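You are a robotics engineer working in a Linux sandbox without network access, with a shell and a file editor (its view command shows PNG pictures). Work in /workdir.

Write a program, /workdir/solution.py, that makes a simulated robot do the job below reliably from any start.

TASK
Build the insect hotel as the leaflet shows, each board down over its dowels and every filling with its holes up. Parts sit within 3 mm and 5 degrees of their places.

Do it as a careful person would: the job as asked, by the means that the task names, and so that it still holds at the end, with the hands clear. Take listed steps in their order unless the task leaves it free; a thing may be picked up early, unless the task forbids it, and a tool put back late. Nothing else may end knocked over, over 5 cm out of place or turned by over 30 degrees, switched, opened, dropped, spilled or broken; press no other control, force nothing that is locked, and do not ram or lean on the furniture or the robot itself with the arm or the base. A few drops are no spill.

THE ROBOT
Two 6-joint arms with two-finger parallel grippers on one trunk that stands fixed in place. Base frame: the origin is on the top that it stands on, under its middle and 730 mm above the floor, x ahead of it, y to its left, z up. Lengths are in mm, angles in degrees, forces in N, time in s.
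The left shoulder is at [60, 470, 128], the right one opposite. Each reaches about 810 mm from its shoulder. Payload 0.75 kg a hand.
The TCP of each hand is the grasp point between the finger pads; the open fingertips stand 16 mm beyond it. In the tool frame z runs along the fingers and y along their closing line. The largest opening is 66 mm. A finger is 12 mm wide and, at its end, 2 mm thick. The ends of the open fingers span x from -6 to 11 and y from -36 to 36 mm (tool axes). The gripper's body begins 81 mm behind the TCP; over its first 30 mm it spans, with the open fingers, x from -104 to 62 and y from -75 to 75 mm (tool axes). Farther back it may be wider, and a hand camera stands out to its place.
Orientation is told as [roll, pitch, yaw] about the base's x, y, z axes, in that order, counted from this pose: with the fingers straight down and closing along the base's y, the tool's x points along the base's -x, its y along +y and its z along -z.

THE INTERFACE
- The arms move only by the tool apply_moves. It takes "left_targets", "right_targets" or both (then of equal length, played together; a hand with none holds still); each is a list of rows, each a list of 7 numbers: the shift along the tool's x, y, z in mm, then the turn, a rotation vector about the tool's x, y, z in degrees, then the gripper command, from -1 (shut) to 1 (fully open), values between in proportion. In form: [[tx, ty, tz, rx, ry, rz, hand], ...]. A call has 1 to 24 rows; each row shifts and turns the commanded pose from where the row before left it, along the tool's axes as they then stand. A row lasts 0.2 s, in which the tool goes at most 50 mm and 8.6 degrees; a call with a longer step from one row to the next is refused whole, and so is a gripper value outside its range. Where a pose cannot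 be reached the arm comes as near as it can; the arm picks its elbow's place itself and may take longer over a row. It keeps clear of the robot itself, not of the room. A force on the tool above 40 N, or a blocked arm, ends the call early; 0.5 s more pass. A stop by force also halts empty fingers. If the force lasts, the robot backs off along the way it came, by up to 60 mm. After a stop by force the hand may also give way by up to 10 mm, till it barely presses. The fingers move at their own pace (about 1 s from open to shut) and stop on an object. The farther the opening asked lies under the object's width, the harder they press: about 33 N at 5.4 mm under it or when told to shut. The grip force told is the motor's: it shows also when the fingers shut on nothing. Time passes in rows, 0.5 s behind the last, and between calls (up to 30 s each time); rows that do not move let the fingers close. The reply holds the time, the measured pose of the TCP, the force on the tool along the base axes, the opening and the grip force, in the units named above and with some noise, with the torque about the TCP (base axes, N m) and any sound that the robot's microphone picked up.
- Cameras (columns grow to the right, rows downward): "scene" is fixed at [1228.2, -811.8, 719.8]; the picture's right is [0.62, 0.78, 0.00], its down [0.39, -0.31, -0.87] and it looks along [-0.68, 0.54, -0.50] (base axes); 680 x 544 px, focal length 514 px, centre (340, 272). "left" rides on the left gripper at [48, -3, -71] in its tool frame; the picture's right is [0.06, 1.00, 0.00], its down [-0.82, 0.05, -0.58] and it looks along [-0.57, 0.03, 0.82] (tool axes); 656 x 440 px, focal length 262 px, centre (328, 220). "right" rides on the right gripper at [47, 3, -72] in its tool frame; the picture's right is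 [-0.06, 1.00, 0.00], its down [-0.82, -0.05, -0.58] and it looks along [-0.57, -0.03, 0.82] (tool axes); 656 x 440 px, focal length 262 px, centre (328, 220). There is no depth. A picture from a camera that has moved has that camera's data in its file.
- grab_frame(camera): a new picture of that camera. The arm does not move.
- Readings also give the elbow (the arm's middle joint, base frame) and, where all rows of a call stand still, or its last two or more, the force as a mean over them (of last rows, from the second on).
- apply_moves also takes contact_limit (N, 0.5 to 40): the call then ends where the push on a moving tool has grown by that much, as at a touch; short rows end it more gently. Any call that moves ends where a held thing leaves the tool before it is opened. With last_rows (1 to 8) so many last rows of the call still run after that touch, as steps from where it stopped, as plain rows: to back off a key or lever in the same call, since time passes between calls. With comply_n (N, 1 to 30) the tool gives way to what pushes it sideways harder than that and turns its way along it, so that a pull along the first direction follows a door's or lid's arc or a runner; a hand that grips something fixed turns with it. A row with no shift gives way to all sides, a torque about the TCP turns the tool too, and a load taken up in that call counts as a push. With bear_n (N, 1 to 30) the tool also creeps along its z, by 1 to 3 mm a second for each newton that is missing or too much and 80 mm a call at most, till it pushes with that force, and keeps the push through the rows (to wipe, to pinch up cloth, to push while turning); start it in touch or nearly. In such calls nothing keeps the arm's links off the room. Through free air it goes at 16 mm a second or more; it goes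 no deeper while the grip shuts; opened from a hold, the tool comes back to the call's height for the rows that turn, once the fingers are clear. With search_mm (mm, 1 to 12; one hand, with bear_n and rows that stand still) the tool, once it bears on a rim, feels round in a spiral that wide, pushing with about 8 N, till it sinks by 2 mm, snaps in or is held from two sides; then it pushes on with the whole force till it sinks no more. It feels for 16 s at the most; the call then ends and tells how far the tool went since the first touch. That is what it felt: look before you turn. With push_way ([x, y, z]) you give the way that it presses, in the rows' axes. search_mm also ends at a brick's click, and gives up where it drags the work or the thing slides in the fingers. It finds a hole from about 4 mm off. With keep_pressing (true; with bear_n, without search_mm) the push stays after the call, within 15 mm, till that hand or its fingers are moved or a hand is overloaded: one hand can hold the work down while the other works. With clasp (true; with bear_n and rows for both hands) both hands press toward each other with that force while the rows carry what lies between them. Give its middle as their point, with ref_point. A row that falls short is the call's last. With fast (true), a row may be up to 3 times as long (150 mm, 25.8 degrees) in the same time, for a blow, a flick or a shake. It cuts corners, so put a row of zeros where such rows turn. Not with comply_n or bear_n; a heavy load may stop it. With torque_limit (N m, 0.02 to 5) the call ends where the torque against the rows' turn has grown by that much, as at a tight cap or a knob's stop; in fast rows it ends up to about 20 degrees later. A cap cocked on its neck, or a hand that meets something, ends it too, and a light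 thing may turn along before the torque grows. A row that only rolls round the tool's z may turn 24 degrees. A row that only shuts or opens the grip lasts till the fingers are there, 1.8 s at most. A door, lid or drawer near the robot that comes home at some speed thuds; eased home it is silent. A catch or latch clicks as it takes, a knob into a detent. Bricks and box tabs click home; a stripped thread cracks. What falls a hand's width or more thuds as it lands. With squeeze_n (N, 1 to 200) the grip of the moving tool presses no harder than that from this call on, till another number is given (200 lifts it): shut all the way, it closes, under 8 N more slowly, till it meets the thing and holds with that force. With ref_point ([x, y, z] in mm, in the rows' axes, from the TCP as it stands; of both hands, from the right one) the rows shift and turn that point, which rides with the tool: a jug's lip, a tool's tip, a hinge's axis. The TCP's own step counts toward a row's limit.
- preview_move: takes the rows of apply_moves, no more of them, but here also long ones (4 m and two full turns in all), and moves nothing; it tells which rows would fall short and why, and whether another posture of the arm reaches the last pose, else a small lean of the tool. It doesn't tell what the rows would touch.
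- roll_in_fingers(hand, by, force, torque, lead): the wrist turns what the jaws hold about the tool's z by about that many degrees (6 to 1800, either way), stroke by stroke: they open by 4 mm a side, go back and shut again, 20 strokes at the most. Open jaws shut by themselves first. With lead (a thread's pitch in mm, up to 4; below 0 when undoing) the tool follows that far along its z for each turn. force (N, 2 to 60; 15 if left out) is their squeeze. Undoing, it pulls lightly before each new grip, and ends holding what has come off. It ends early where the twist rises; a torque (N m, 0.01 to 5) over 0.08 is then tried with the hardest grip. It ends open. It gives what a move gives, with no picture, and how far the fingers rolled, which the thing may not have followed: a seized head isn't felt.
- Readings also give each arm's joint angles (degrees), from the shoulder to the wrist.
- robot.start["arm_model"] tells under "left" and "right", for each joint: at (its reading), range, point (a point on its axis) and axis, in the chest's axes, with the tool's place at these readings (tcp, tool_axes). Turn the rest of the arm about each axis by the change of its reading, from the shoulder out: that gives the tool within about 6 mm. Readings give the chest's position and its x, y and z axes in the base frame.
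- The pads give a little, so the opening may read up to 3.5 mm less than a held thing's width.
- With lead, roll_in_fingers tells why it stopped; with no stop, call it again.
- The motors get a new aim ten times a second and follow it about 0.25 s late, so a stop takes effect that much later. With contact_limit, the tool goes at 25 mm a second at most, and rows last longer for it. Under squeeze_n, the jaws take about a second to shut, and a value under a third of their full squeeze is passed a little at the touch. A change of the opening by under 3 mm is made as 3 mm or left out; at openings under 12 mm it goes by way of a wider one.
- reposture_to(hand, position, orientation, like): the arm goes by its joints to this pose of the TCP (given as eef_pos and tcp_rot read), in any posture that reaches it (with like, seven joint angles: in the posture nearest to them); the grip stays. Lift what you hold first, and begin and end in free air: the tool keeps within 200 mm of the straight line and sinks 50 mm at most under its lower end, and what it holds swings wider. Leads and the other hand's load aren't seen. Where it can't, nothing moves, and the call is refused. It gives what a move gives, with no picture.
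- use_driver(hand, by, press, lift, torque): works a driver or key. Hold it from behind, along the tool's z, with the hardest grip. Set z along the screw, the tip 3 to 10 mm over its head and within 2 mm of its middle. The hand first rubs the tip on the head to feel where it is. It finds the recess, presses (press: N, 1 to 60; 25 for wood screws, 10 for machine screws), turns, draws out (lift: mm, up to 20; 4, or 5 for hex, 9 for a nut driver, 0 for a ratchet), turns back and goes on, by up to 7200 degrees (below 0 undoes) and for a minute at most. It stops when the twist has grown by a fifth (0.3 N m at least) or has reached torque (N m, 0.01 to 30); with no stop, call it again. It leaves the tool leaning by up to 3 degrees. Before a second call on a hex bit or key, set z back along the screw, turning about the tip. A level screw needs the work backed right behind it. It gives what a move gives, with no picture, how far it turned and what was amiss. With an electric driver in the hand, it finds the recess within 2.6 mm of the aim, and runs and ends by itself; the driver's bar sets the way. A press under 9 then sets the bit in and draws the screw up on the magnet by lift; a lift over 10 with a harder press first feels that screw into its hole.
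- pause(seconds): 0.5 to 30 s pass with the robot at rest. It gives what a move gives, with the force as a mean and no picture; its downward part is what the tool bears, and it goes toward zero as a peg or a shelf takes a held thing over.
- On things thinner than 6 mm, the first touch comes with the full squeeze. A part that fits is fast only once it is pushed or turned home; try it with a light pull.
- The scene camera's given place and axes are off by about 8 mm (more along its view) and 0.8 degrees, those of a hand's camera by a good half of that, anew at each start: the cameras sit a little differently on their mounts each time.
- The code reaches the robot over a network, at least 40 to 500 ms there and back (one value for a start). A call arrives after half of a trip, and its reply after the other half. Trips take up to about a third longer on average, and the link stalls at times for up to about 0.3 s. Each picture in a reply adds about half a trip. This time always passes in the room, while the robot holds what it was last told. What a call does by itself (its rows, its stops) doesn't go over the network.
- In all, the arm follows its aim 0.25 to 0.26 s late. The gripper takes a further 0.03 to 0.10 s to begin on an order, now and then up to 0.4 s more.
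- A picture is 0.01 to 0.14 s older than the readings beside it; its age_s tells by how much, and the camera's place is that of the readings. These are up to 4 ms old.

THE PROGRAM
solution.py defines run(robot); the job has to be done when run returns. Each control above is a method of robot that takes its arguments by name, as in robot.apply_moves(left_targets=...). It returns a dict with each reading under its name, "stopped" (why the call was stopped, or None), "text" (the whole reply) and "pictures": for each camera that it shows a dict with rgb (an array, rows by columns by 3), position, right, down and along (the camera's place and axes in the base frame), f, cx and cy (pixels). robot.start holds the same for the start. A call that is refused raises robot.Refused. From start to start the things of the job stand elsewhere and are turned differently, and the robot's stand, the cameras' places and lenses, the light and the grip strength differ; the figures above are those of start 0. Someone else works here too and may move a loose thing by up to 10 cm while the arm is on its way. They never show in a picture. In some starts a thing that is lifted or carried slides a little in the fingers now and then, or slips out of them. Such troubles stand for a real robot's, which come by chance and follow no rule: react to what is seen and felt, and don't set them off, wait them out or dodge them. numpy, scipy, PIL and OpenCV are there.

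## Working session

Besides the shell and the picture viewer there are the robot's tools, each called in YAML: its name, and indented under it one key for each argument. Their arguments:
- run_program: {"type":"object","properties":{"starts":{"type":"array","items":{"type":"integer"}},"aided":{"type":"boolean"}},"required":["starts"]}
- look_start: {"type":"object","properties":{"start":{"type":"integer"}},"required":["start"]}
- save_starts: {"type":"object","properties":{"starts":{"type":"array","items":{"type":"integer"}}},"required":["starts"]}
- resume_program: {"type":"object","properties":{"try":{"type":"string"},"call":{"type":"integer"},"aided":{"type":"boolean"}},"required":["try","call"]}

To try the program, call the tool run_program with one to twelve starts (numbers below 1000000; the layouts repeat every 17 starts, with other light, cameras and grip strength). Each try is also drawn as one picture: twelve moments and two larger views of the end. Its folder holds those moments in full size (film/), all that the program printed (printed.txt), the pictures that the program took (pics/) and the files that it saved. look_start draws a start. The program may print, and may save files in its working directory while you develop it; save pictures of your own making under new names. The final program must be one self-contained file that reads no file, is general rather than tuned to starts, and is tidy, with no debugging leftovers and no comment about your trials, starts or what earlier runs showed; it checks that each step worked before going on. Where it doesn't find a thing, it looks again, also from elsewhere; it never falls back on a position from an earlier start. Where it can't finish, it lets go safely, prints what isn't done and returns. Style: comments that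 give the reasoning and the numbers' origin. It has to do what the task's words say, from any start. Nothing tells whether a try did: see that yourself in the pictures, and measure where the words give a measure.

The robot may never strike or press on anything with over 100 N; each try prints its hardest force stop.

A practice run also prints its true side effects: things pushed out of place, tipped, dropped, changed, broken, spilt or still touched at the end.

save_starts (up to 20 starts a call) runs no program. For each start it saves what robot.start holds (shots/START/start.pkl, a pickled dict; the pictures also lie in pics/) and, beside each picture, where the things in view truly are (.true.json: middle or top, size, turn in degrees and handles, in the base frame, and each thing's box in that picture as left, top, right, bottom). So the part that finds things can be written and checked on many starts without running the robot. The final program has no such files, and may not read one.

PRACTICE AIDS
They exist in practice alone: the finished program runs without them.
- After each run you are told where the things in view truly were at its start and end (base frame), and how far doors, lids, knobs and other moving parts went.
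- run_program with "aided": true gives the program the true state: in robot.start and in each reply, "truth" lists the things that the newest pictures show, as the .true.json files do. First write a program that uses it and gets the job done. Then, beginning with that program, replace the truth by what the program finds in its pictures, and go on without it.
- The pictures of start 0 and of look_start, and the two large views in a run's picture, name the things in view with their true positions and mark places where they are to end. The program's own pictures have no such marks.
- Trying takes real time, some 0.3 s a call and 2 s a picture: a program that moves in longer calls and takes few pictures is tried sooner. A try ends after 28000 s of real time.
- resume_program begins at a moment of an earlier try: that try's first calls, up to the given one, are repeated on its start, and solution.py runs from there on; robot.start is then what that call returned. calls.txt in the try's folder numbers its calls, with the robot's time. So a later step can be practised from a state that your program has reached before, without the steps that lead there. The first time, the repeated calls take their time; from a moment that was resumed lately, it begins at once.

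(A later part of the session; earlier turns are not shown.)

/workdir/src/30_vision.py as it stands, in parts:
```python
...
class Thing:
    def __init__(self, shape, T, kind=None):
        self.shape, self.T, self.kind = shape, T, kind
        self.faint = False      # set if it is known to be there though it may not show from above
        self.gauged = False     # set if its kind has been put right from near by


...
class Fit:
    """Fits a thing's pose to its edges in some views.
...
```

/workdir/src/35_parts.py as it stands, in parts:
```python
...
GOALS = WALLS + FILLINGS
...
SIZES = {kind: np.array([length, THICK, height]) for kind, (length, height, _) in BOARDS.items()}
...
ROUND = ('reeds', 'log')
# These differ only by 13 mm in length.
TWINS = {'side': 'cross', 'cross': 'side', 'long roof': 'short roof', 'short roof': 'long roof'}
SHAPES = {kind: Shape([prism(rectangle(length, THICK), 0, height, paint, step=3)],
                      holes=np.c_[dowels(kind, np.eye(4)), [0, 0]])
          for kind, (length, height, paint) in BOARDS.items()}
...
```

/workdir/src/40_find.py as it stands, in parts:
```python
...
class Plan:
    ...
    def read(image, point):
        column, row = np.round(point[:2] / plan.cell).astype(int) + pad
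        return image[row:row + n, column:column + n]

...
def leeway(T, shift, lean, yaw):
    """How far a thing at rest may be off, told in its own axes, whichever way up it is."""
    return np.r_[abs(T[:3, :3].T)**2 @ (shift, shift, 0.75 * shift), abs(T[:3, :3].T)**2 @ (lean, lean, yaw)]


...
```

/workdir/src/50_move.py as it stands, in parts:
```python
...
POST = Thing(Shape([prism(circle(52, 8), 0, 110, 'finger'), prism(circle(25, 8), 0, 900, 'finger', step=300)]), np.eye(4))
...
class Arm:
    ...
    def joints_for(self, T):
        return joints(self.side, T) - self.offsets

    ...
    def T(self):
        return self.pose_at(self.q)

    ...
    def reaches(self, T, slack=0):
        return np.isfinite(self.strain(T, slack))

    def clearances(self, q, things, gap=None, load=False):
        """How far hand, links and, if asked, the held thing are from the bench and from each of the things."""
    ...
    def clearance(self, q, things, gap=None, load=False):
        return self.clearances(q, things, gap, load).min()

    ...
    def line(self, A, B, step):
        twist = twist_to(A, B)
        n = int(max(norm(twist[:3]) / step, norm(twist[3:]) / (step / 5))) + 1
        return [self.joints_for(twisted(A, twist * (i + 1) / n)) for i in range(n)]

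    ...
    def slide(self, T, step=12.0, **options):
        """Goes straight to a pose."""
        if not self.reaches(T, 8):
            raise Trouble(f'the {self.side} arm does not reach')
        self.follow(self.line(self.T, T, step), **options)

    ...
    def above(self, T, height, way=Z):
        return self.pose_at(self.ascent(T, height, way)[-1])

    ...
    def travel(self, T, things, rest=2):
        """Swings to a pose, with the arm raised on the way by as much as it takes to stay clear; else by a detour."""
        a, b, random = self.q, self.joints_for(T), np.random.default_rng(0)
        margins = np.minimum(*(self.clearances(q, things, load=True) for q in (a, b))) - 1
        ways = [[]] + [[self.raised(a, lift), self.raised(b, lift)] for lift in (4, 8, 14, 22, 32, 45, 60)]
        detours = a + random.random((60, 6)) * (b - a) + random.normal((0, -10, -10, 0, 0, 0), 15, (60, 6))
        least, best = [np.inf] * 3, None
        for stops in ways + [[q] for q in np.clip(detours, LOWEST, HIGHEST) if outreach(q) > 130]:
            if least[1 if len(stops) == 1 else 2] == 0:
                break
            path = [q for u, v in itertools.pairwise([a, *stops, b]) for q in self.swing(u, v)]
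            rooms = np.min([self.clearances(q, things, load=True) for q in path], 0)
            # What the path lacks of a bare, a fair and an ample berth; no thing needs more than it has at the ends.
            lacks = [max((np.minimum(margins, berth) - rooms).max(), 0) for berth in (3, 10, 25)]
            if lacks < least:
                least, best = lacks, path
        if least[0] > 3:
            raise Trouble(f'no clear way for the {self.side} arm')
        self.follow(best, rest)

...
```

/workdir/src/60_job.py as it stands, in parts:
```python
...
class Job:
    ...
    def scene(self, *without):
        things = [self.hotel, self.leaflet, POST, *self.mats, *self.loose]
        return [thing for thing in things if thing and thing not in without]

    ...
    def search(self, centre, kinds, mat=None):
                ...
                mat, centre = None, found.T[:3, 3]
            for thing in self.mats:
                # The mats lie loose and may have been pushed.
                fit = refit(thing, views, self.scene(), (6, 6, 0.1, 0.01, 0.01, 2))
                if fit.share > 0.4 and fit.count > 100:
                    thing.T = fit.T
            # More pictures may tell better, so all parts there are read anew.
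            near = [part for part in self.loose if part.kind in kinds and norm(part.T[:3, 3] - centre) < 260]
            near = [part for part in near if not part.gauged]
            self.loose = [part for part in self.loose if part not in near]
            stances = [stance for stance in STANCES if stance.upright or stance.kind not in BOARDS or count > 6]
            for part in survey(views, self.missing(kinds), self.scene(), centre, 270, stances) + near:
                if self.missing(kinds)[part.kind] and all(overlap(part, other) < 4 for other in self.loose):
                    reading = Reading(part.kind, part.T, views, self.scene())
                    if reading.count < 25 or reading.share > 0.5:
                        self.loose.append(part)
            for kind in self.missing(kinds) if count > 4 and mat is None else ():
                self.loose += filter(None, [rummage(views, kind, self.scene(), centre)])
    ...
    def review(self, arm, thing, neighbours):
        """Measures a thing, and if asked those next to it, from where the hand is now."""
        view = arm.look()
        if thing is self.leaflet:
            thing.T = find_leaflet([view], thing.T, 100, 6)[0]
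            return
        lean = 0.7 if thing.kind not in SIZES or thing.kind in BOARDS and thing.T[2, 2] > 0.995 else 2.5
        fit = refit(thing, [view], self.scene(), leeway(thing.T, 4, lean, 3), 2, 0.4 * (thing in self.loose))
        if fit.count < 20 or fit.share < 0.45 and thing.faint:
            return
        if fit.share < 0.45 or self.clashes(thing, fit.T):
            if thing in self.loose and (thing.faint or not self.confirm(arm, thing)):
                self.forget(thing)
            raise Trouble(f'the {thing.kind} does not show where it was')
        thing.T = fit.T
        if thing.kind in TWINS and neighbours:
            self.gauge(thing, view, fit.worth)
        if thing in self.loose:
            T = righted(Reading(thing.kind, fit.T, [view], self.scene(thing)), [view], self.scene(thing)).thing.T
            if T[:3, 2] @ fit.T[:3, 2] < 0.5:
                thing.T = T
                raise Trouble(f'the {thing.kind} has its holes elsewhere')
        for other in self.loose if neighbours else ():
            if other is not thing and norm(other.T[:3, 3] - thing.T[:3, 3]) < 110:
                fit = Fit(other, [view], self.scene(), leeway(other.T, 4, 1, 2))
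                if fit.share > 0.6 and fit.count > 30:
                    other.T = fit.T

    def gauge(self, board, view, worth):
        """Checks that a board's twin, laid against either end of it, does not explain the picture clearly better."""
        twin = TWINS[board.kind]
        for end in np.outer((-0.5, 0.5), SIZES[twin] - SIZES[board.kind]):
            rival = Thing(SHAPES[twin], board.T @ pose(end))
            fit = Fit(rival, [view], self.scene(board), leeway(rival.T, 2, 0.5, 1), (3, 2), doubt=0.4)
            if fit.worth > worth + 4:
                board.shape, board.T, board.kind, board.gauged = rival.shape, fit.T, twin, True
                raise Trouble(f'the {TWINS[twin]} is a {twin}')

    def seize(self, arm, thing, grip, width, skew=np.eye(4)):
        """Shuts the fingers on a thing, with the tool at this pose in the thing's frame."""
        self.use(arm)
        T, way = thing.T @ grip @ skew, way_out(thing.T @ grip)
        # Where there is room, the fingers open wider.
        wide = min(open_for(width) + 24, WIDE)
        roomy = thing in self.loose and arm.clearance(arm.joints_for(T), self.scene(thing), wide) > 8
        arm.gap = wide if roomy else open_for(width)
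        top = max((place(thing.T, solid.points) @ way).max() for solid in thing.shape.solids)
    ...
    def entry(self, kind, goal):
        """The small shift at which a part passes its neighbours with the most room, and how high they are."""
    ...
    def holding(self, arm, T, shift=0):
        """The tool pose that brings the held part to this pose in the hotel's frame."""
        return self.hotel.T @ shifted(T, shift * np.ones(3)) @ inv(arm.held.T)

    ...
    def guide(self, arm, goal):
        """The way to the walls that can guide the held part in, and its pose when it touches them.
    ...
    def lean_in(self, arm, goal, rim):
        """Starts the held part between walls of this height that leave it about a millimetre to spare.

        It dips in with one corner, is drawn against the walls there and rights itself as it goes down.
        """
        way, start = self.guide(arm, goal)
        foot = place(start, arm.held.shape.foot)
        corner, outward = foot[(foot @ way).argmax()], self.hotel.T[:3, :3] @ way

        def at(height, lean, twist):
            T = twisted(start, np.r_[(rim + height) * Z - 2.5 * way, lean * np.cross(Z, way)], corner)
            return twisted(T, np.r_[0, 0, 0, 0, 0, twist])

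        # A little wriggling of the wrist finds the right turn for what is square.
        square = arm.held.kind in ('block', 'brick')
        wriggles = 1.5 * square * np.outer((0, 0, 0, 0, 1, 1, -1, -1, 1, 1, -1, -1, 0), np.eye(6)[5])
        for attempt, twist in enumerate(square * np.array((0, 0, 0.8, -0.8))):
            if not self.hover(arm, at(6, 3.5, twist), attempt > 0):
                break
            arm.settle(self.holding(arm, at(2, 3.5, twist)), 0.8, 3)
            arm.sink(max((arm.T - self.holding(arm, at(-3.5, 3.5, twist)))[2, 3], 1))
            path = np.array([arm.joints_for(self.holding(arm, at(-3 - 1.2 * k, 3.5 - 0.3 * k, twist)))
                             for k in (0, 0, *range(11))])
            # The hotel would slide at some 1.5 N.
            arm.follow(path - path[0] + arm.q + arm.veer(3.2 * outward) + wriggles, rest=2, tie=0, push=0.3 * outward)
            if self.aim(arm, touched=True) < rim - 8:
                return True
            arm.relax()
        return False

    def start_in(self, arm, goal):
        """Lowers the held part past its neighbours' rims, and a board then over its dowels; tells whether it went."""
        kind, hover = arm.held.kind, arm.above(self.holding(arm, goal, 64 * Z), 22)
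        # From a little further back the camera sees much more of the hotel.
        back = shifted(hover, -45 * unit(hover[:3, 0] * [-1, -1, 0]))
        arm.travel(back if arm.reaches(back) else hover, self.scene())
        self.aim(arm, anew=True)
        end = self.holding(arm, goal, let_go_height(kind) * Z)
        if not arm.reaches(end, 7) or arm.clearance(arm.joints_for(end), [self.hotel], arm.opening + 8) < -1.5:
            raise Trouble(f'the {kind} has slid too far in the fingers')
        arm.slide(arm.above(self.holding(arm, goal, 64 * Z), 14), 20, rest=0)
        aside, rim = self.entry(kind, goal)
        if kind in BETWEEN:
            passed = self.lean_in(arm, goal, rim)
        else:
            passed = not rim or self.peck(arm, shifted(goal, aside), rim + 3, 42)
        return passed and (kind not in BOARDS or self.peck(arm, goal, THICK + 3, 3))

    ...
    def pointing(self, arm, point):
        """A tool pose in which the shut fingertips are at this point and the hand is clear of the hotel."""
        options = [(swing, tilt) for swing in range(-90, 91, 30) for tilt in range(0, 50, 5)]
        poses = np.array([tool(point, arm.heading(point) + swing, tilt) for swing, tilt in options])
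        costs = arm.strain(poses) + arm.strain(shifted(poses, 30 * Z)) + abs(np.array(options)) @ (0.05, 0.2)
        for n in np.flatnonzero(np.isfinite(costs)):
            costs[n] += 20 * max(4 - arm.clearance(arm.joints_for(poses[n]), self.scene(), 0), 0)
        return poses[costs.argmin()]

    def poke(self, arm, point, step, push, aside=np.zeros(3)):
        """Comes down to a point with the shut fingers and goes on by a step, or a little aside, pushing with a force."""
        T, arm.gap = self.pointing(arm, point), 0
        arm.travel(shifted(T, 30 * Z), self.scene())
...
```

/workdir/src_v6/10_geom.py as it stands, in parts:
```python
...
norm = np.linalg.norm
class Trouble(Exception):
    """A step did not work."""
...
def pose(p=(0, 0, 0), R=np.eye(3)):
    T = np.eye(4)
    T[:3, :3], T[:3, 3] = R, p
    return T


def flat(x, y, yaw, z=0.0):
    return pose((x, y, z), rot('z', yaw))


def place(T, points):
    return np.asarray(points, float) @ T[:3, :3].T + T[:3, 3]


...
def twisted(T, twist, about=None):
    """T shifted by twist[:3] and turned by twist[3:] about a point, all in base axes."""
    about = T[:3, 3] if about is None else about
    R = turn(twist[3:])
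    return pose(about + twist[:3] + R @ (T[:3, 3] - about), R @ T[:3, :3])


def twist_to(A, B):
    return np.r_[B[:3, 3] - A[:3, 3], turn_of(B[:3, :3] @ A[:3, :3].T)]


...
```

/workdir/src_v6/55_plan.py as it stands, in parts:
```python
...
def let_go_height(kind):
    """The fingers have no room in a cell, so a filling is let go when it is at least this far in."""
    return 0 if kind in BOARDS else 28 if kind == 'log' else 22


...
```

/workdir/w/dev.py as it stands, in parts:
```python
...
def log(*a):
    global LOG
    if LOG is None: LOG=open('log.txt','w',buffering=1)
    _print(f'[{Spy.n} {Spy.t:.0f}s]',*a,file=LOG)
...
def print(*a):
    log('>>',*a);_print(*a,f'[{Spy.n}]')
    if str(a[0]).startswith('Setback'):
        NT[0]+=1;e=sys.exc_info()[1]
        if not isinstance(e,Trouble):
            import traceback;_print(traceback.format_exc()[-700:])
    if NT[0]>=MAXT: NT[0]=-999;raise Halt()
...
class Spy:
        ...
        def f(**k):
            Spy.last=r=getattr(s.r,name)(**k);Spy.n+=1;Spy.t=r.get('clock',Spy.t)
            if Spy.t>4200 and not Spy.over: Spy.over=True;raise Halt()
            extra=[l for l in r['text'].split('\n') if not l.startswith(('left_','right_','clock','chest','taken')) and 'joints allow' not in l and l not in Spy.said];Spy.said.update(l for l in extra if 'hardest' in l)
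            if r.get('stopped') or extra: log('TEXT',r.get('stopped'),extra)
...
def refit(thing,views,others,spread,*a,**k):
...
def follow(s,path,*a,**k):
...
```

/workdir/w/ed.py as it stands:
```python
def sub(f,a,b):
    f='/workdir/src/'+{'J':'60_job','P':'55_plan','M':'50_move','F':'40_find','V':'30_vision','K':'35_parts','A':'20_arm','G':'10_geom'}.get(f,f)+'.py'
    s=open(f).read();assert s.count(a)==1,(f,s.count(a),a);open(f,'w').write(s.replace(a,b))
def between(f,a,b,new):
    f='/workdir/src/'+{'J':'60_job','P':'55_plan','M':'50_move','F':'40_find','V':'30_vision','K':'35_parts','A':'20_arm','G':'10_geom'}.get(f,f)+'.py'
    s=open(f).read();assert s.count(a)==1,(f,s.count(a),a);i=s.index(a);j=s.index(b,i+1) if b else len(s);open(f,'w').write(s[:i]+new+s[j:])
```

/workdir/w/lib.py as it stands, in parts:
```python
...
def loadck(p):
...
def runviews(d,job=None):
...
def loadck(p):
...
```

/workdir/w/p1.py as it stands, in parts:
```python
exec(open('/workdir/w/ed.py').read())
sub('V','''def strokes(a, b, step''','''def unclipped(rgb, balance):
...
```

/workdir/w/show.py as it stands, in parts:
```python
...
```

View /workdir/w/v.png

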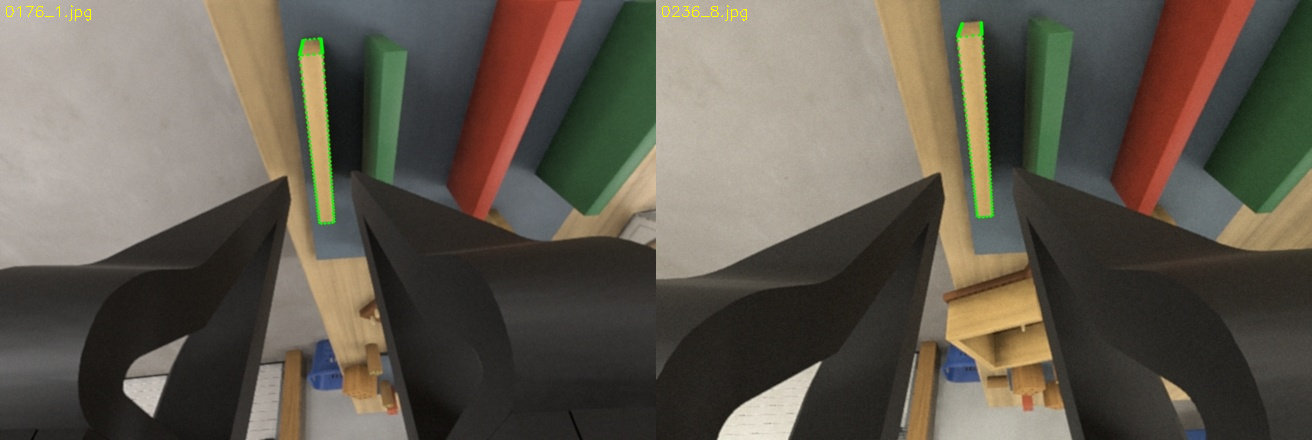

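```bash
cd /workdir; export OMP_NUM_THREADS=1 OPENBLAS_NUM_THREADS=1; echo "Thing.gauged=False" >> w/lib.py; cat > w/tw.py <<'E'
exec(open('/workdir/w/lib.py').read())
R=[]
for d in sorted(glob.glob('/workdir/runs/03[48]_start*')):
    L=open(d+'/log.txt').read().split('\n');cks=sorted(glob.glob(d+'/ck*.pk'))
    if d.endswith(('034_start34','034_start43')): continue
    for i,l in enumerate(L):
        m=re.match(r'\[(\d+) \S+ TAKE (side|cross|long roof|short roof) \[(.*?)\]',l)
        if not m or int(m[1])>500: continue
        n=int(m[1]);f=next((re.match(r'\[(\d+) \S+ fit \S+ '+m[2],x) for x in L[i+1:i+6] if re.match(r'\[(\d+) \S+ fit \S+ '+m[2],x)),None)
        if not f: continue
        job=loadck([c for c in cks if int(c[-7:-3])<=n][-1]);v=runviews(d,job)[int(f[1])]
        p=np.array(m[3].split(),float);t=min(job.loose,key=lambda t:norm(t.T[:3,3]-p))
        if t.kind!=m[2] or norm(t.T[:3,3]-p)>3: continue
        oth=job.scene(t)
        def test(kind):
            b=Thing(SHAPES[kind],t.T,kind);fit=refit(b,[v],oth,leeway(b.T,4,.7,3),2,.4);tw=TWINS[kind]
            r=max((Fit(Thing(SHAPES[tw],fit.T@pose(e)),[v],oth,leeway(fit.T,2,.5,1),(3,2),doubt=.4) for e in np.outer((-.5,.5),SIZES[tw]-SIZES[kind])),key=lambda f:f.worth)
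            return fit.share,r.share,r.worth-fit.worth,fit.count-len(fit.found),r.count-len(r.found)
        a=test(t.kind);b=test(TWINS[t.kind]);R.append((d[-8:],t.kind,a,b))
A=np.array([r[2] for r in R]);B=np.array([r[3] for r in R]);print(len(R))
print('true kind: worst',A[np.argsort(-A[:,2])[:6]],A[np.argsort(A[:,4]-A[:,3])[:5]])
print('wrong kind: dworth',np.percentile(B[:,2],[0,10,25,50,90]),'dmiss',np.percentile(B[:,3]-B[:,4],[0,10,25,50,90]))
for k in (3,5,7): print(k,((A[:,3]-A[:,4]>=k)&(A[:,2]>3)).sum(),((B[:,3]-B[:,4]>=k)&(B[:,2]>3)).mean())
E
python3 w/tw.py; python3 w/show.py 2 1 runs/038_start206/ov/0223_6.jpg $(ls runs/038_start215/ov/027*.jpg | tail -1)
```

```text
128
true kind: worst [[ 0.87  0.96  8.37 18.    5.  ]
 [ 1.    0.88  6.74  0.   17.  ]
 [ 1.    0.9   4.18  0.   14.  ]
 [ 1.    0.9   2.46  0.   12.  ]
 [ 0.94  1.    2.39  5.    0.  ]
 [ 1.    0.92  2.02  0.   11.  ]] [[ 0.87  0.96  8.37 18.    5.  ]
 [ 0.88  0.94  1.78 14.    6.  ]
 [ 0.94  1.    2.39  5.    0.  ]
 [ 0.94  0.97 -1.86  8.    4.  ]
 [ 0.89  0.92 -0.33 11.    7.  ]]
wrong kind: dworth [-6.15 -1.24  0.83  3.31  9.5 ] dmiss [-14.  -4.   0.   4.  12.]
3 1 0.421875
5 1 0.2109375
7 1 0.1875
```

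View /workdir/w/v.png

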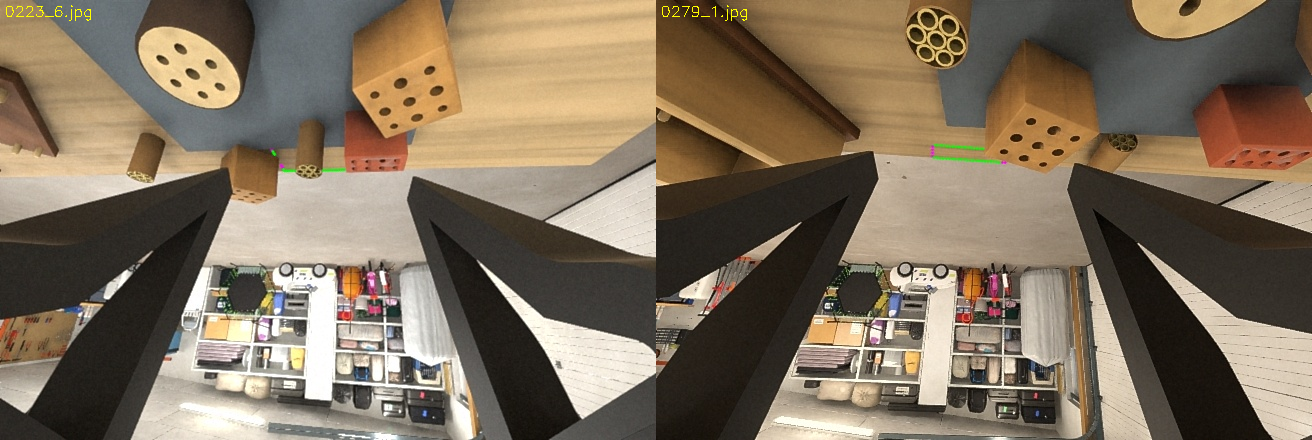

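```bash
cd /workdir; cat > /tmp/p.py <<'E'
exec(open('/workdir/w/ed.py').read())
sub('V',"""        self.gauged = False     # set if its kind has been put right from near by
""","")
sub('K',"""# These differ only by 13 mm in length.
TWINS = {'side': 'cross', 'cross': 'side', 'long roof': 'short roof', 'short roof': 'long roof'}
""","")
sub('J',"""        if thing.kind in TWINS and neighbours:
            self.gauge(thing, view, fit.worth)
""","")
s=open('/workdir/src/60_job.py').read();a=s.index("    def gauge(self");b=s.index("    def seize(self");open('/workdir/src/60_job.py','w').write(s[:a]+s[b:])
sub('J',"""            near = [part for part in near if not part.gauged]
""","")
sub('M',"""        margins = np.minimum(*(self.clearances(q, things, load=True) for q in (a, b))) - 1
""","""        start, end = (self.clearances(q, things, load=True) for q in (a, b))
        margins = np.minimum(start, end) - 1
""")
sub('M',"        if least[0] > 3:\n","        if least[0] > 3 or end.min() < -6:\n")
sub('J',"""        for n in np.flatnonzero(np.isfinite(costs)):
            costs[n] += 20 * max(4 - arm.clearance(arm.joints_for(poses[n]), self.scene(), 0), 0)
        return poses[costs.argmin()]""","""        for n in np.flatnonzero(np.isfinite(costs)):
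            q = arm.joints_for(poses[n])
            costs[n] += 20 * max(4 - arm.clearance(q, self.scene(), 0), 0)
            costs[n] += np.inf if arm.clearances(q, [self.leaflet, POST], 0)[1:].min() < 10 else 0
        if np.isinf(costs).all():
            raise Trouble('the fingertips cannot get there')
        return poses[costs.argmin()]""")
E
python3 /tmp/p.py
f(){ grep -n -B$3 -A$4 "$2" runs/038_start$1/log.txt | cut -c1-200; echo ======; }
f 220 "Setback.*does not reach" 7 0; f 208 "Setback with 17" 6 0 | head -50
```

```text
696-[551 1073s] holes None 0
697-[551 1073s] holes None 0
698-[551 1073s] holes None 0
699-[551 1073s] holes None 0
700-[551 1073s] holes None -27
701-[551 1073s] fit 0551_4 hotel [ 4.5  0.8  2.  -0.4 -1.  -1.3] 235 0.9
702-[551 1073s] AIM foot [45.1  0.6 84. ] up [2.6 0.2] yaw 1.1 max 85.3
703:[551 1073s] >> Setback with 9 parts built in: the left arm does not reach
--
887-[681 1320s] fit 0681_0 brick [-0.2 -0.  -0.1 -0.   0.  -0. ] 140 0.9
888-[681 1320s] holes None 40
889-[681 1320s] holes None 0
890-[681 1320s] holes None -24
891-[681 1320s] holes None 0
892-[681 1320s] fit 0681_1 hotel [ 0.1 -0.2  0.2 -0.   0.3  0. ] 440 0.75
893-[681 1320s] AIM foot [46.1  3.7 72.2] up [0.6 0. ] yaw -0.2 max 72.5
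894:[681 1320s] >> Setback with 11 parts built in: the left arm does not reach
======
1056-[776 1495s] fit 0776_1 log [-0.9  0.6  0.6  1.5  2.2 -0.7] 52 0.98
1057-[777 1498s] l travel 2 [635. 243.  92.] err [-2.4 -3.2 -0.1  0.3  0.5 -0.5] dq [-36   6 -34  60  80 -57] F [-8.8  3.5 -0.2] op 65.7 
1058-[778 1498s] fit 0778_2 log [ 0.  0. -0.  0. -0.  0.] 53 0.0
1059-[779 1502s] l travel 13 [588. 216. 146.] err [ 1.9  0.2  0.3  0.8 -0.5  0.3] dq [-22  60 -99  99  46 -29] F [-9.8  5.5 -2.9] op 65.7 
1060-[781 1507s] l travel 15 [617. 301. 143.] err [ 1.   1.5 -2.3 -1.1  0.1  0.1] dq [  57    2   60 -123  -58   61] F [13.7 -2.9  1.7] op 65.7 
1061-[782 1507s] fit 0782_3 log [ 1.7 -2.7  0.3  0.6  0.3 -2. ] 110 0.02
1062:[782 1507s] >> Setback with 17 parts built in: the log does not show where it was
--
1086-[804 1557s] fit 0804_8 log [ 0.8 -0.4 -1.2  0.2  0.1  0.2] 66 0.95
1087-[804 1557s] holes None 10
1088-[804 1557s] holes None 0
1089-[804 1557s] fit 0804_9 hotel [-1.  -0.9  0.6 -0.4  0.2  0.3] 244 0.84
1090-[804 1557s] AIM foot [ -1.2 -42.8  83.4] up [ 1.6 -1. ] yaw 29.8 max 85.0
1091-[805 1559s] l slide 3 [449. -87. 145.] err [ 0.5  3.  -0.2  0.2  0.8  0.1] dq [ 33 -29  27 -81  48  39] F [-7.1 12.  -4.3] op 55.4 
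1092:[805 1559s] >> Setback with 17 parts built in: the left arm does not reach
--
1119-[835 1620s] fit 0835_3 log [ 0.2 -0.2 -0.3 -0.3  0.  -0.1] 64 0.97
1120-[835 1620s] holes None 10
1121-[835 1620s] holes None 0
1122-[835 1620s] fit 0835_4 hotel [-1.  -0.9  0.2 -0.3  0.1  0.1] 237 0.85
1123-[835 1620s] AIM foot [ -3.5 -46.4  85.2] up [-0.6  0.1] yaw 30.5 max 86.2
1124-[836 1622s] l slide 3 [448. -94. 145.] err [-1.6 -2.9  3.2 -0.6  0.2 -0.2] dq [-12  21 -92 -55  24  22] F [-8.4 13.1 -3.5] op 55.4 
1125:[836 1622s] >> Setback with 17 parts built in: the left arm does not reach
--
1150-[862 1676s] fit 0862_8 log [-0.3  0.4 -0.3 -0.1  0.1  0.1] 69 0.96
1151-[862 1676s] holes None 10
1152-[862 1676s] holes None 0
1153-[862 1676s] fit 0862_9 hotel [-1.3 -0.7  0.5 -0.3  0.2  0.2] 224 0.86
1154-[862 1676s] AIM foot [  0.8 -49.4  81.6] up [-0.7  0.3] yaw -30.1 max 82.7
1155-[863 1678s] l slide 3 [449. -96. 148.] err [-1.1 -4.6  3.1 -0.7  0.2 -0.4] dq [ -12   85 -210  -79   67   52] F [-7.8 12.2 -3.1] op 55.1 
1156:[863 1678s] >> Setback with 17 parts built in: the left arm does not reach
--
1181-[891 1734s] fit 0891_3 log [ 0.3 -0.2 -0.2 -0.  -0.3 -0.1] 69 0.96
1182-[891 1734s] holes None 10
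1183-[891 1734s] holes None 0
1184-[891 1734s] fit 0891_4 hotel [-1.1 -0.7  0.2 -0.2  0.5  0.4] 231 0.82
1185-[891 1734s] AIM foot [ -3.6 -45.7  83.2] up [ 1.5 -0.5] yaw -30.1 max 84.7
1186-[892 1736s] l slide 3 [451. -90. 144.] err [ 2.5  0.6 -1.6  0.2  0.4 -0.1] dq [  34   62 -104  -70   57   78] F [-7.3 12.9 -3.9] op 55.4 
1187:[892 1736s] >> Setback with 17 parts built in: the left arm does not reach
--
1211-[919 1791s] fit 0919_8 log [ 0.  -0.7 -0.3 -0.2  0.1 -0.1] 68 0.96
1212-[919 1791s] holes None 10
1213-[919 1791s] holes None 0
1214-[919 1791s] fit 0919_9 hotel [-1.2 -0.4  0.3 -0.3  0.4  0.3] 244 0.85
1215-[919 1791s] AIM foot [  5.1 -42.4  86.1] up [ 0.1 -1.4] yaw -1.2 max 87.5
1216-[920 1794s] l slide 3 [451. -85. 143.] err [ 3.2  4.9 -2.9  0.8  0.4  0.7] dq [ 36  10   6  18  76 -17] F [-7.6 12.7 -3.2] op 55.1 
1217:[920 1794s] >> Setback with 17 parts built in: the left arm does not reach
======
```

```bash
cd /workdir; export OMP_NUM_THREADS=1 OPENBLAS_NUM_THREADS=1; cat > /tmp/q.py <<'E'
exec(open('/workdir/w/lib.py').read())
for d,n in (('220',551),('220',681),('208',805)):
    job=loadck(f'/workdir/runs/038_start{d}/ck{n:04d}.pk');arm=job.left;kind,goal=GOALS[job.todo[0]]
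    print(d,kind,'q',arm.q)
    for g in [flat(0,0,y) for y in (range(0,360,15) if kind=='log' else (0,90,180,270))]:
        H=job.holding(arm,goal@g,64*Z)
        if abs(twist_to(H,arm.T)[5])>12: continue
        print(' end',arm.joints_for(job.holding(arm,goal@g,let_go_height(kind)*Z)),'64',arm.joints_for(H),'above14',arm.joints_for(arm.above(H,14)))
        rim=job.entry(kind,goal@g)[1];way,start=job.guide(arm,goal@g);foot=place(start,arm.held.shape.foot);corner=foot[(foot@way).argmax()]
        print('  lean',arm.joints_for(job.holding(arm,twisted(start,np.r_[(rim+6)*Z-2.5*way,3.5*np.cross(Z,way)],corner))))
E
python3 /tmp/q.py; sed -n 1040,1056p runs/038_start208/log.txt | cut -c1-200;  python3 w/show.py 2 1 runs/038_start208/ov/0776_1.jpg runs/038_start208/ov/0778_2.jpg runs/038_start208/ov/0782_3.jpg runs/038_start208/ov/0804_9.jpg
```

```text
220 block q [-43.83  38.58  53.91 -15.37  52.01  32.55]
 end [-45.65  58.41  27.46 -12.74  60.69  29.06] 64 [-45.65  61.45  13.52 -11.81  71.32  26.51] above14 [-45.65  60.18  13.52 -11.81  71.32  26.51]
  lean [-46.29  51.55  34.16 -10.95  56.31  29.57]
220 brick q [-50.03  38.15  54.34  -9.5   56.59  25.83]
 end [-51.12  55.02  32.27  -8.2   62.04  23.34] 64 [-51.13  60.43  13.52  -7.55  75.23  21.31] above14 [-51.13  59.22  13.52  -7.55  75.23  21.31]
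  lean [-54.62  46.24  42.43  -4.1   56.03  20.23]
208 log q [-58.62  47.65  39.33  15.88  59.4  -32.31]
 end [-58.96  48.45  47.67  19.01  50.3  -36.46] 64 [-58.95  47.82  41.97  17.3   56.28 -33.75] above14 [-58.95  47.94  39.07  16.7   58.92 -32.7 ]
  lean [-58.25  57.98  18.73  12.44  73.04 -27.78]
[765 1473s] fit 0765_7 hotel [ 0.4  0.3  0.2  0.2 -0.1 -0.2] 547 0.65
[765 1473s] AIM foot [-1.5 -3.6 37.7] up [0.5 0.4] yaw -1.3 max 37.8
[766 1475s] l slide 2 [318. -17. 102.] err [-0.9 -2.2  2.9 -0.1 -0.1 -0.3] dq [-18  -4 -50  59  31 -56] F [-2.   5.1  1.3] op 24.8 
[767 1477s] l insert 3 [318. -12.  85.] err [ 0.2  0.1  0.   0.2  0.1 -0.1] dq [  3   3 -17  70  24 -64] F [ 1.  -0.6  3.3] op 24.8 
[769 1479s] l grip 34.8 34.6
[770 1481s] l rise 4 [316. -12. 143.] err [-1.3  0.7  2.5  0.1  0.2 -0.1] dq [ -4 -33 -11  59  56 -70] F [ 0.   0.2 -4.2] op 34.6 
[771 1485s] l travel 13 [287.  -6. 135.] err [-0.  -0.9 -1.8  0.5 -0.1  0.1] dq [-18  55 -56  37  50 -29] F [-3.1  8.  -2.1] op 65.7 
[773 1490s] l travel 14 [337.  10. 136.] err [ 0.8 -0.4 -0.9 -0.5  0.4 -0.4] dq [ 30  20  -4 -75  -7  78] F [-6.4  8.  -3. ] op 65.7 
[774 1490s] fit 0774_8 hotel [-0.3  0.2  0.  -0.3  0.2  0.2] 1034 0.76
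[774 1490s] fit 0774_9 hotel [ 1.2  0.1 -0.3 -0.  -0.3 -0.1] 702 0.81
[774 1490s] fit 0774_0 reeds [ 0.7  1.   1.3 -0.  -0.7 -0. ] 58 0.67
[774 1490s] RESULT check reeds [ 0.7  1.   1.3 -0.  -0.7 -0. ] 1.4 0.67
[774 1490s] CHECKPOINT 774
[774 1490s] STEP advance 17
[774 1490s] TAKE log [643.7 242.2   6. ] [-0.  0.  1.] grip 1802 [ 1.9 -1.9 40. ] way [ 0.5 -0.5 -0.7] skew 0 fam 8
[775 1495s] l travel 13 [614. 269. 134.] err [-2.   2.6 -4.6 -1.2  0.5  0.5] dq [  52  -17  142 -232  -69  141] F [ 9.8 -2.7  0.3] op 65.7 
[776 1495s] fit 0776_1 log [-0.9  0.6  0.6  1.5  2.2 -0.7] 52 0.98
```

View /workdir/w/v.png

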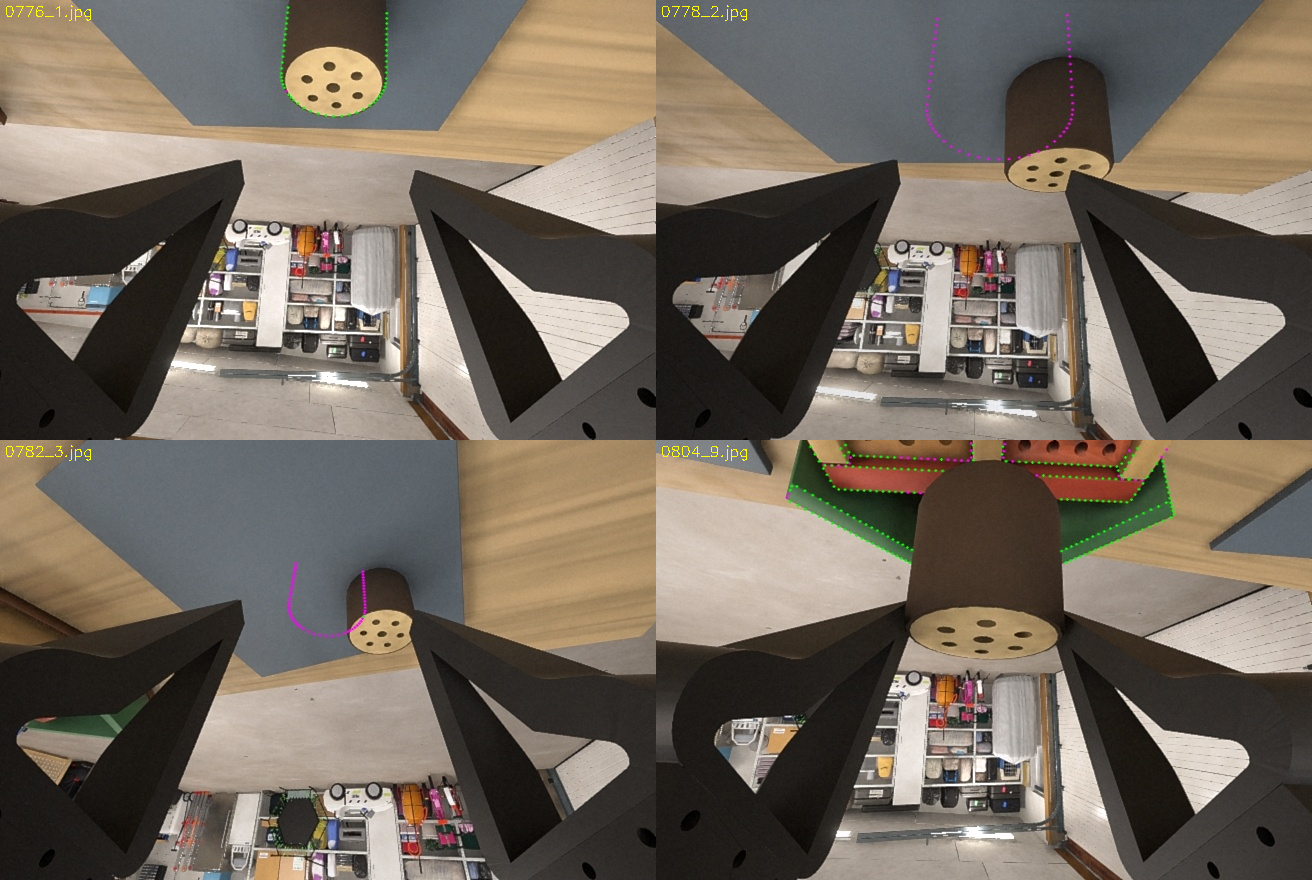

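```bash
cd /workdir; cat > /tmp/p.py <<'E'
exec(open('/workdir/w/ed.py').read())
sub('J',"""        kind, hover = arm.held.kind, arm.above(self.holding(arm, goal, 64 * Z), 22)
""","""        kind, lift = arm.held.kind, let_go_height(arm.held.kind)
        hover = arm.above(self.holding(arm, goal, lift * Z), 86 - lift)
""")
sub('J',"        end = self.holding(arm, goal, let_go_height(kind) * Z)\n","        end = self.holding(arm, goal, lift * Z)\n")
sub('J',"        arm.slide(arm.above(self.holding(arm, goal, 64 * Z), 14), 20, rest=0)\n","        arm.follow(arm.line(arm.T, arm.above(end, 78 - lift), 20), rest=0)\n")
sub('J',"""        # A little wriggling of the wrist finds""","""        # Leaning away from the robot takes more reach than there may be.
        lean = next((lean for lean in (3.5, 2) if arm.reaches(self.holding(arm, at(6, lean, 0)), 2)), 0.7)
        # A little wriggling of the wrist finds""")
sub('J',"at(6, 3.5, twist)","at(6, lean, twist)")
sub('J',"at(2, 3.5, twist)","at(2, lean, twist)")
sub('J',"at(-3.5, 3.5, twist)","at(-3.5, lean, twist)")
sub('J',"at(-3 - 1.2 * k, 3.5 - 0.3 * k, twist)","at(-3 - 1.2 * k, lean * (1 - k / 11.7), twist)")
E
python3 /tmp/p.py
f(){ grep -n -B$3 -A$4 "$2" runs/038_start$1/log.txt | cut -c1-200; echo ======; }
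for s in 216 217 205; do f $s "needs another grip" 5 7; done; grep -n -E "TAKE|sink|AIM|>>" runs/038_start213/log.txt | awk -F'[[ ]' '$2>395 && $2<640' | cut -c1-130 | head -70
```

```text
867-[635 1135s] CHECKPOINT 635
868-[635 1135s] STEP advance 15
869-[635 1135s] TAKE reeds [723.8 136.2   0.8] [-0.  0.  1.] grip 1885 [ 2.6 -1.5 40. ] way [ 0.6 -0.4 -0.7] skew 0 fam 9
870-[636 1141s] l travel 12 [693. 158. 130.] err [-1.   2.5  0.1 -0.   0.1  0.2] dq [ 16 -62 111 -13 -44  10] F [ 9.7 -4.3  0.6] op 65.6 
871-[637 1141s] fit 0637_9 reeds [ 0.8  0.1 -1.2  1.1  1.5  0.1] 54 0.93
872:[637 1141s] >> Setback with 15 parts built in: the reeds needs another grip
873-[637 1141s] CHECKPOINT 637
874-[638 1143s] l rise 4 [693. 159. 189.] err [-0.1  0.3 -0.8  0.1  0.2  0.2] dq [ -3   9 -13  24  25 -40] F [-12.1   6.   -2.2] op 65.6 
875-[639 1146s] l travel 8 [423.  75. 180.] err [-2.   0.1 -4.4  0.7 -0.9 -0.1] dq [ -63  -39  150  133 -117  -53] F [ 6.8 -6.7  2.1] op 65.6 
876-[640 1146s] TAKE reeds [724.6 136.3  -0.4] [ 0. -0.  1.] grip 81 [ 3.  0. 40.] way [ 0.7 -0.  -0.7] skew 15 fam 9
877-[641 1154s] l travel 8 [696. 150. 129.] err [ 2.2 -1.6  0.2 -0.9  0.5  0.1] dq [  16   92 -182 -120   92   25] F [-5.3  2.2  0.6] op 65.6 
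878-[642 1154s] fit 0642_0 reeds [-0.3  0.2 -0.  -0.2  1.   0.3] 52 0.98
879-[643 1156s] l travel 3 [721. 141.  82.] err [-0.6  1.2 -2.1  0.3  0.1 -0.3] dq [  9 -41 107 -12 -40  49] F [-11.8   6.    0. ] op 65.6 
======
904-[646 1228s] CHECKPOINT 646
905-[646 1228s] STEP advance 15
906-[646 1228s] TAKE reeds [555.6 370.7  15.7] [-0.7  0.7 -0. ] grip 1557 [-0. -3. 40.] way [ 0.5 -0.5 -0.7] skew 0 fam 9
907-[648 1240s] l travel 21 [494. 430. 106.] err [-2.9 -0.4  2.1 -1.8 -0.8  0.5] dq [  70  -50  129 -317   58  242] F [ 6.5  1.  -1.3] op 42.4 
908-[649 1240s] fit 0649_5 reeds [-2.  -4.7  2.4  0.8  0.  -0.1] 62 0.89
909:[649 1240s] >> Setback with 15 parts built in: the reeds needs another grip
910-[649 1240s] CHECKPOINT 649
911-[650 1243s] l rise 6 [494. 432. 190.] err [ 0.9 -0.1  0.   0.1  0.4 -0.5] dq [ -1  45 -71  50  72 -23] F [-1.6 -0.7 -5.3] op 42.4 
912-[652 1252s] l travel 27 [293.  15. 188.] err [  3.   -2.8 -12.9   2.   -0.6   0.2] dq [-41 206 -97 147  44 -49] F [-4.9  9.2 -3.3] op 65.9 
913-[653 1252s] TAKE reeds [555.5 373.8  11. ] [-0.7  0.7 -0. ] grip 1475 [-0.8 -2.9 40. ] way [ 0.6 -0.4 -0.7] skew -21 fam 9
914-[655 1266s] l travel 29 [485. 441.  92.] err [-1.2 -0.2 -5.3 -2.2  0.3  0.3] dq [  78  111   61 -247   82  193] F [ 6.1  0.5 -0.9] op 41.9 
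915-[656 1266s] fit 0656_6 reeds [-0.1  0.4  0.5 -1.1 -0.1  0.1] 63 0.86
916-[657 1268s] l travel 2 [508. 414.  49.] err [ 0.6 -2.7 -3.9 -0.2  0.5  0.2] dq [-41  58  -6 -28 -39 -31] F [-5.8 -0.1  1.4] op 41.9 
======
877-[633 1313s] CHECKPOINT 633
878-[633 1313s] STEP advance 15
879-[633 1313s] TAKE reeds [391.5 360.2  12.6] [-0.  1.  0.] grip 1557 [-0. -3. 40.] way [ 0.  -0.7 -0.7] skew -5 fam 9
880-[635 1324s] l travel 27 [392. 444. 104.] err [ 1.1 -1.9  0.6 -1.7 -0.7  0.1] dq [  38   39   25 -159   30  146] F [ 5.7  2.  -1.6] op 42.5 
881-[636 1324s] fit 0636_7 reeds [ 2.1 -1.9  2.3  2.2  0.4  0.8] 63 1.0
882:[636 1324s] >> Setback with 15 parts built in: the reeds needs another grip
883-[636 1324s] CHECKPOINT 636
884-[637 1326s] l rise 6 [390. 446. 191.] err [-1.6  0.8  0.6  0.  -0.  -0. ] dq [ 21 -29  23   7  14  15] F [-0.3  0.1 -3.6] op 42.5 
885-[639 1334s] l travel 23 [379.  29. 190.] err [  1.   -1.5 -11.9   2.2   0.4  -0.3] dq [ -36  228 -185   97  157   18] F [-2.4  3.5 -0.5] op 66.0 
886-[640 1334s] TAKE reeds [389.5 362.5  10.7] [-0.  1. -0.] grip 1522 [-0.  -2.3 24.3] way [ 0.  -0.7 -0.7] skew 0 fam -1
887-[642 1347s] l travel 24 [384. 426.  99.] err [-1.6 -3.2 -2.5 -2.3 -0.7  0.5] dq [  67   31  145 -264  -26  247] F [ 5.8  1.3 -0.6] op 42.2 
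888-[643 1347s] fit 0643_8 reeds [-0.1  0.2  0.5 -0.9 -0.1 -0.3] 62 0.98
889-[644 1350s] l travel 2 [385. 401.  51.] err [-2.3 -1.4 -3.1 -0.2  1.1 -0.3] dq [-19  67  -9  30  45 -39] F [1.3 2.  2.6] op 42.2 
======
524:[396 737s] AIM foot [ 1.  -1.  18.1] up [0.5 1.3] yaw 0.2 max 18.8
529:[403 750s] r sink 12.0 False [ 0.6  2.2 -2.   0.7 -0.1  0. ] F [ 0.3 -2.   9.2]
533:[405 751s] AIM foot [ 0.7 -0.5 16.8] up [0.6 1.3] yaw 0.2 max 17.4
538:[412 764s] r sink 12.0 False [ 1.5  0.5 -3.2  0.9  0.2 -0.6] F [ 1.5 -1.8 12.7]
542:[414 765s] AIM foot [-2.1 -3.  17.8] up [1. 2.] yaw 0.3 max 18.8
547:[421 778s] r sink 12.0 True [ 0.2  1.6 -3.2  0.7 -0.2 -0.2] F [ 1.6 -1.7  9. ]
550:[422 778s] AIM foot [ 1.5  5.9 12.9] up [-0.3 -0.8] yaw 0.9 max 13.3
554:[424 779s] AIM foot [ 0.3 -1.4 12.3] up [ 0.2 -0.7] yaw -0.8 max 12.6
557:[429 788s] r sink 12.0 True [ 1.5  1.4 -3.2  0.7  0.  -0.6] F [1.4 0.  8. ]
560:[430 788s] AIM foot [ 3.   5.2 11.9] up [-0.5  0. ] yaw -0.7 max 12.0
569:[434 793s] AIM foot [ -0.2 -44.1  86.3] up [ 0.  -0.2] yaw -0.3 max 86.4
574:[437 796s] AIM foot [ 1.2  2.  61.3] up [ 0.3 -3.4] yaw 0.1 max 62.9
578:[443 807s] r sink 8.2 True [ 0.7 -0.1 -8.6  0.1  0.2 -0.2] F [0.8 0.2 3. ]
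582:[445 810s] AIM foot [ 1.2 -2.3 40.3] up [0.1 0.2] yaw -0.0 max 40.4
586:[447 812s] AIM foot [ 0.2  1.3 17.3] up [ 0.  -0.2] yaw 0.0 max 17.5
591:[453 824s] r sink 12.0 False [ 0.4  1.5 -1.7  0.4 -0.  -0.3] F [0.3 0.  6.4]
595:[455 825s] AIM foot [ 1.3 -0.6 18.2] up [0.2 0.5] yaw -0.1 max 18.4
600:[461 836s] r sink 12.0 False [ 0.6  0.5 -1.6  0.5 -0.1 -0.2] F [ 2.8 -0.7  6.9]
604:[463 838s] AIM foot [-0.3  0.7 19.1] up [0.3 0.5] yaw 0.0 max 19.4
609:[470 850s] r sink 12.0 False [ 0.3  1.5 -2.1  0.6 -0.1 -0.1] F [-1.  -3.4  9.4]
613:[472 852s] AIM foot [ 1.5 -1.1 18.2] up [0.5 1.2] yaw 0.2 max 18.8
618:[479 864s] r sink 12.0 False [ 1.6  0.8 -3.   1.   0.  -0.5] F [ 1.5 -1.6 11.5]
622:[481 865s] AIM foot [ 1.  -1.2 17.4] up [0.1 1.1] yaw -0.1 max 18.0
627:[488 878s] r sink 12.0 True [ 1.1  0.2 -4.2  0.7  0.1 -0.6] F [ 0.4 -0.6  7.3]
630:[489 878s] AIM foot [ 1.2  3.2 12.8] up [-0.2 -0.9] yaw 0.2 max 13.2
634:[491 881s] AIM foot [-0.8  0.1 18.2] up [0.5 1.4] yaw -0.4 max 18.9
639:[498 894s] r sink 12.0 False [ 0.7  1.4 -2.5  0.9  0.  -0.2] F [ 1.7 -1.6 10.3]
643:[500 895s] AIM foot [-0.1 -1.3 17.8] up [0.5 1.6] yaw 0.2 max 18.6
648:[507 907s] r sink 12.0 True [ 1.6  2.2 -2.9  0.6 -0.3 -0.1] F [ 1.1 -1.2  8.3]
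651:[508 907s] AIM foot [ 1.5  3.2 12.4] up [-0.1  0.3] yaw -0.3 max 12.5
660:[512 914s] AIM foot [  0.8 -44.4  85.8] up [-0.2 -0.2] yaw 0.6 max 85.9
665:[515 917s] AIM foot [ 0.1  2.5 61.4] up [ 0.5 -3.8] yaw 0.3 max 63.2
667:[518 922s] r sink 6.6 True [ 0.6  0.2 -6.5  0.  -0.1 -0. ] F [1.5 0.7 2.4]
671:[520 926s] AIM foot [ 3.8 -1.9 38.7] up [-0.4  0.6] yaw -0.9 max 39.1
675:[522 928s] AIM foot [-0.2  1.2 17.2] up [-0.   0.1] yaw 0.4 max 17.2
679:[527 939s] r sink 12.0 False [ 0.1  1.  -2.6  0.5 -0.1 -0. ] F [ 1.5 -0.3  6.5]
683:[529 940s] AIM foot [-0.5 -0.2 18. ] up [0.2 0.4] yaw 0.7 max 18.2
686:[534 950s] r sink 12.0 False [ 0.5  1.9 -3.   1.  -0.1 -0.3] F [ 1.4 -1.6 10.6]
690:[536 951s] AIM foot [ 0.1  0.4 17.5] up [0.4 1.2] yaw 0.2 max 18.1
693:[541 961s] r sink 12.0 False [ 0.3  0.6 -4.2  0.4  0.  -0.1] F [-0.9 -3.   7.1]
697:[543 962s] AIM foot [ 0.1 -1.6 19.2] up [0.  0.7] yaw 0.4 max 19.5
702:[550 976s] r sink 12.0 False [ 0.7  1.7 -2.   0.6 -0.  -0.3] F [ 0.2 -2.1  9. ]
706:[552 978s] AIM foot [ 1.1  0.5 20. ] up [0.2 1.5] yaw 0.4 max 20.7
711:[559 992s] r sink 12.0 False [ 0.5  2.1 -2.6  0.8 -0.1 -0.2] F [ 0.5 -3.8  8.1]
715:[561 993s] AIM foot [ 0.9 -0.3 18. ] up [0.2 0.5] yaw 0.1 max 18.2
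718:[566 1002s] r sink 12.0 False [ 1.5  0.4 -1.8  0.9  0.3 -0.6] F [-1.6 -3.7 10.1]
722:[568 1004s] AIM foot [-1.2  0.7 18. ] up [0.6 0.1] yaw 0.6 max 18.1
725:[573 1014s] r sink 12.0 False [ 0.8  2.4 -0.7  1.  -0.2 -0.2] F [-0.3 -2.5  9.9]
727:[575 1016s] >> Setback with 5 parts built in: the divider does not go in
736:[587 1040s] r sink 32 False [  2.   -0.9 -12.2  -0.1  -0.8   0.2] F [-2.2  2.1  9.6]
741:[592 1048s] TAKE divider [ 480.  -220.    11.4] [0. 0. 1.] grip 87 [ 0.  0. 40.] way [ 0.3 -0.3 -0.9] skew 0 fam 15
757:[603 1074s] AIM foot [  0.9 -44.8  86.9] up [-0.9  0.6] yaw 0.8 max 87.2
762:[606 1077s] AIM foot [ 1.3  3.4 61.6] up [-0.  -3.9] yaw -0.5 max 63.4
764:[609 1082s] r sink 4.9 True [ 0.7 -0.1 -3.9  0.1 -0.1  0.1] F [1.8 1.  3.2]
768:[611 1086s] AIM foot [ 0.8 -3.7 42.4] up [0.7 0.2] yaw 0.1 max 42.6
772:[613 1090s] AIM foot [-0.9  1.5 16.2] up [0.3 0.1] yaw 0.1 max 16.3
777:[619 1102s] r sink 12.0 False [ 0.3  0.9 -5.2  0.5 -0.1 -0.2] F [ 6.   2.5 12.7]
781:[621 1103s] AIM foot [-1.3 -1.9 14. ] up [0.6 1.6] yaw -0.2 max 14.8
784:[625 1110s] r sink 12.0 False [ 0.8  1.6 -1.7  0.6  0.  -0.2] F [ 4.8  1.9 12.1]
788:[627 1111s] AIM foot [ 1.1 -2.3 18.4] up [0.5 1.8] yaw -0.2 max 19.3
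793:[633 1123s] r sink 12.0 False [ 0.5  0.4 -0.7  0.2  0.  -0.1] F [-1.  -1.6  7.8]
797:[635 1124s] AIM foot [-0.6  0.3 17.2] up [0.5 0.7] yaw 0.4 max 17.5
```

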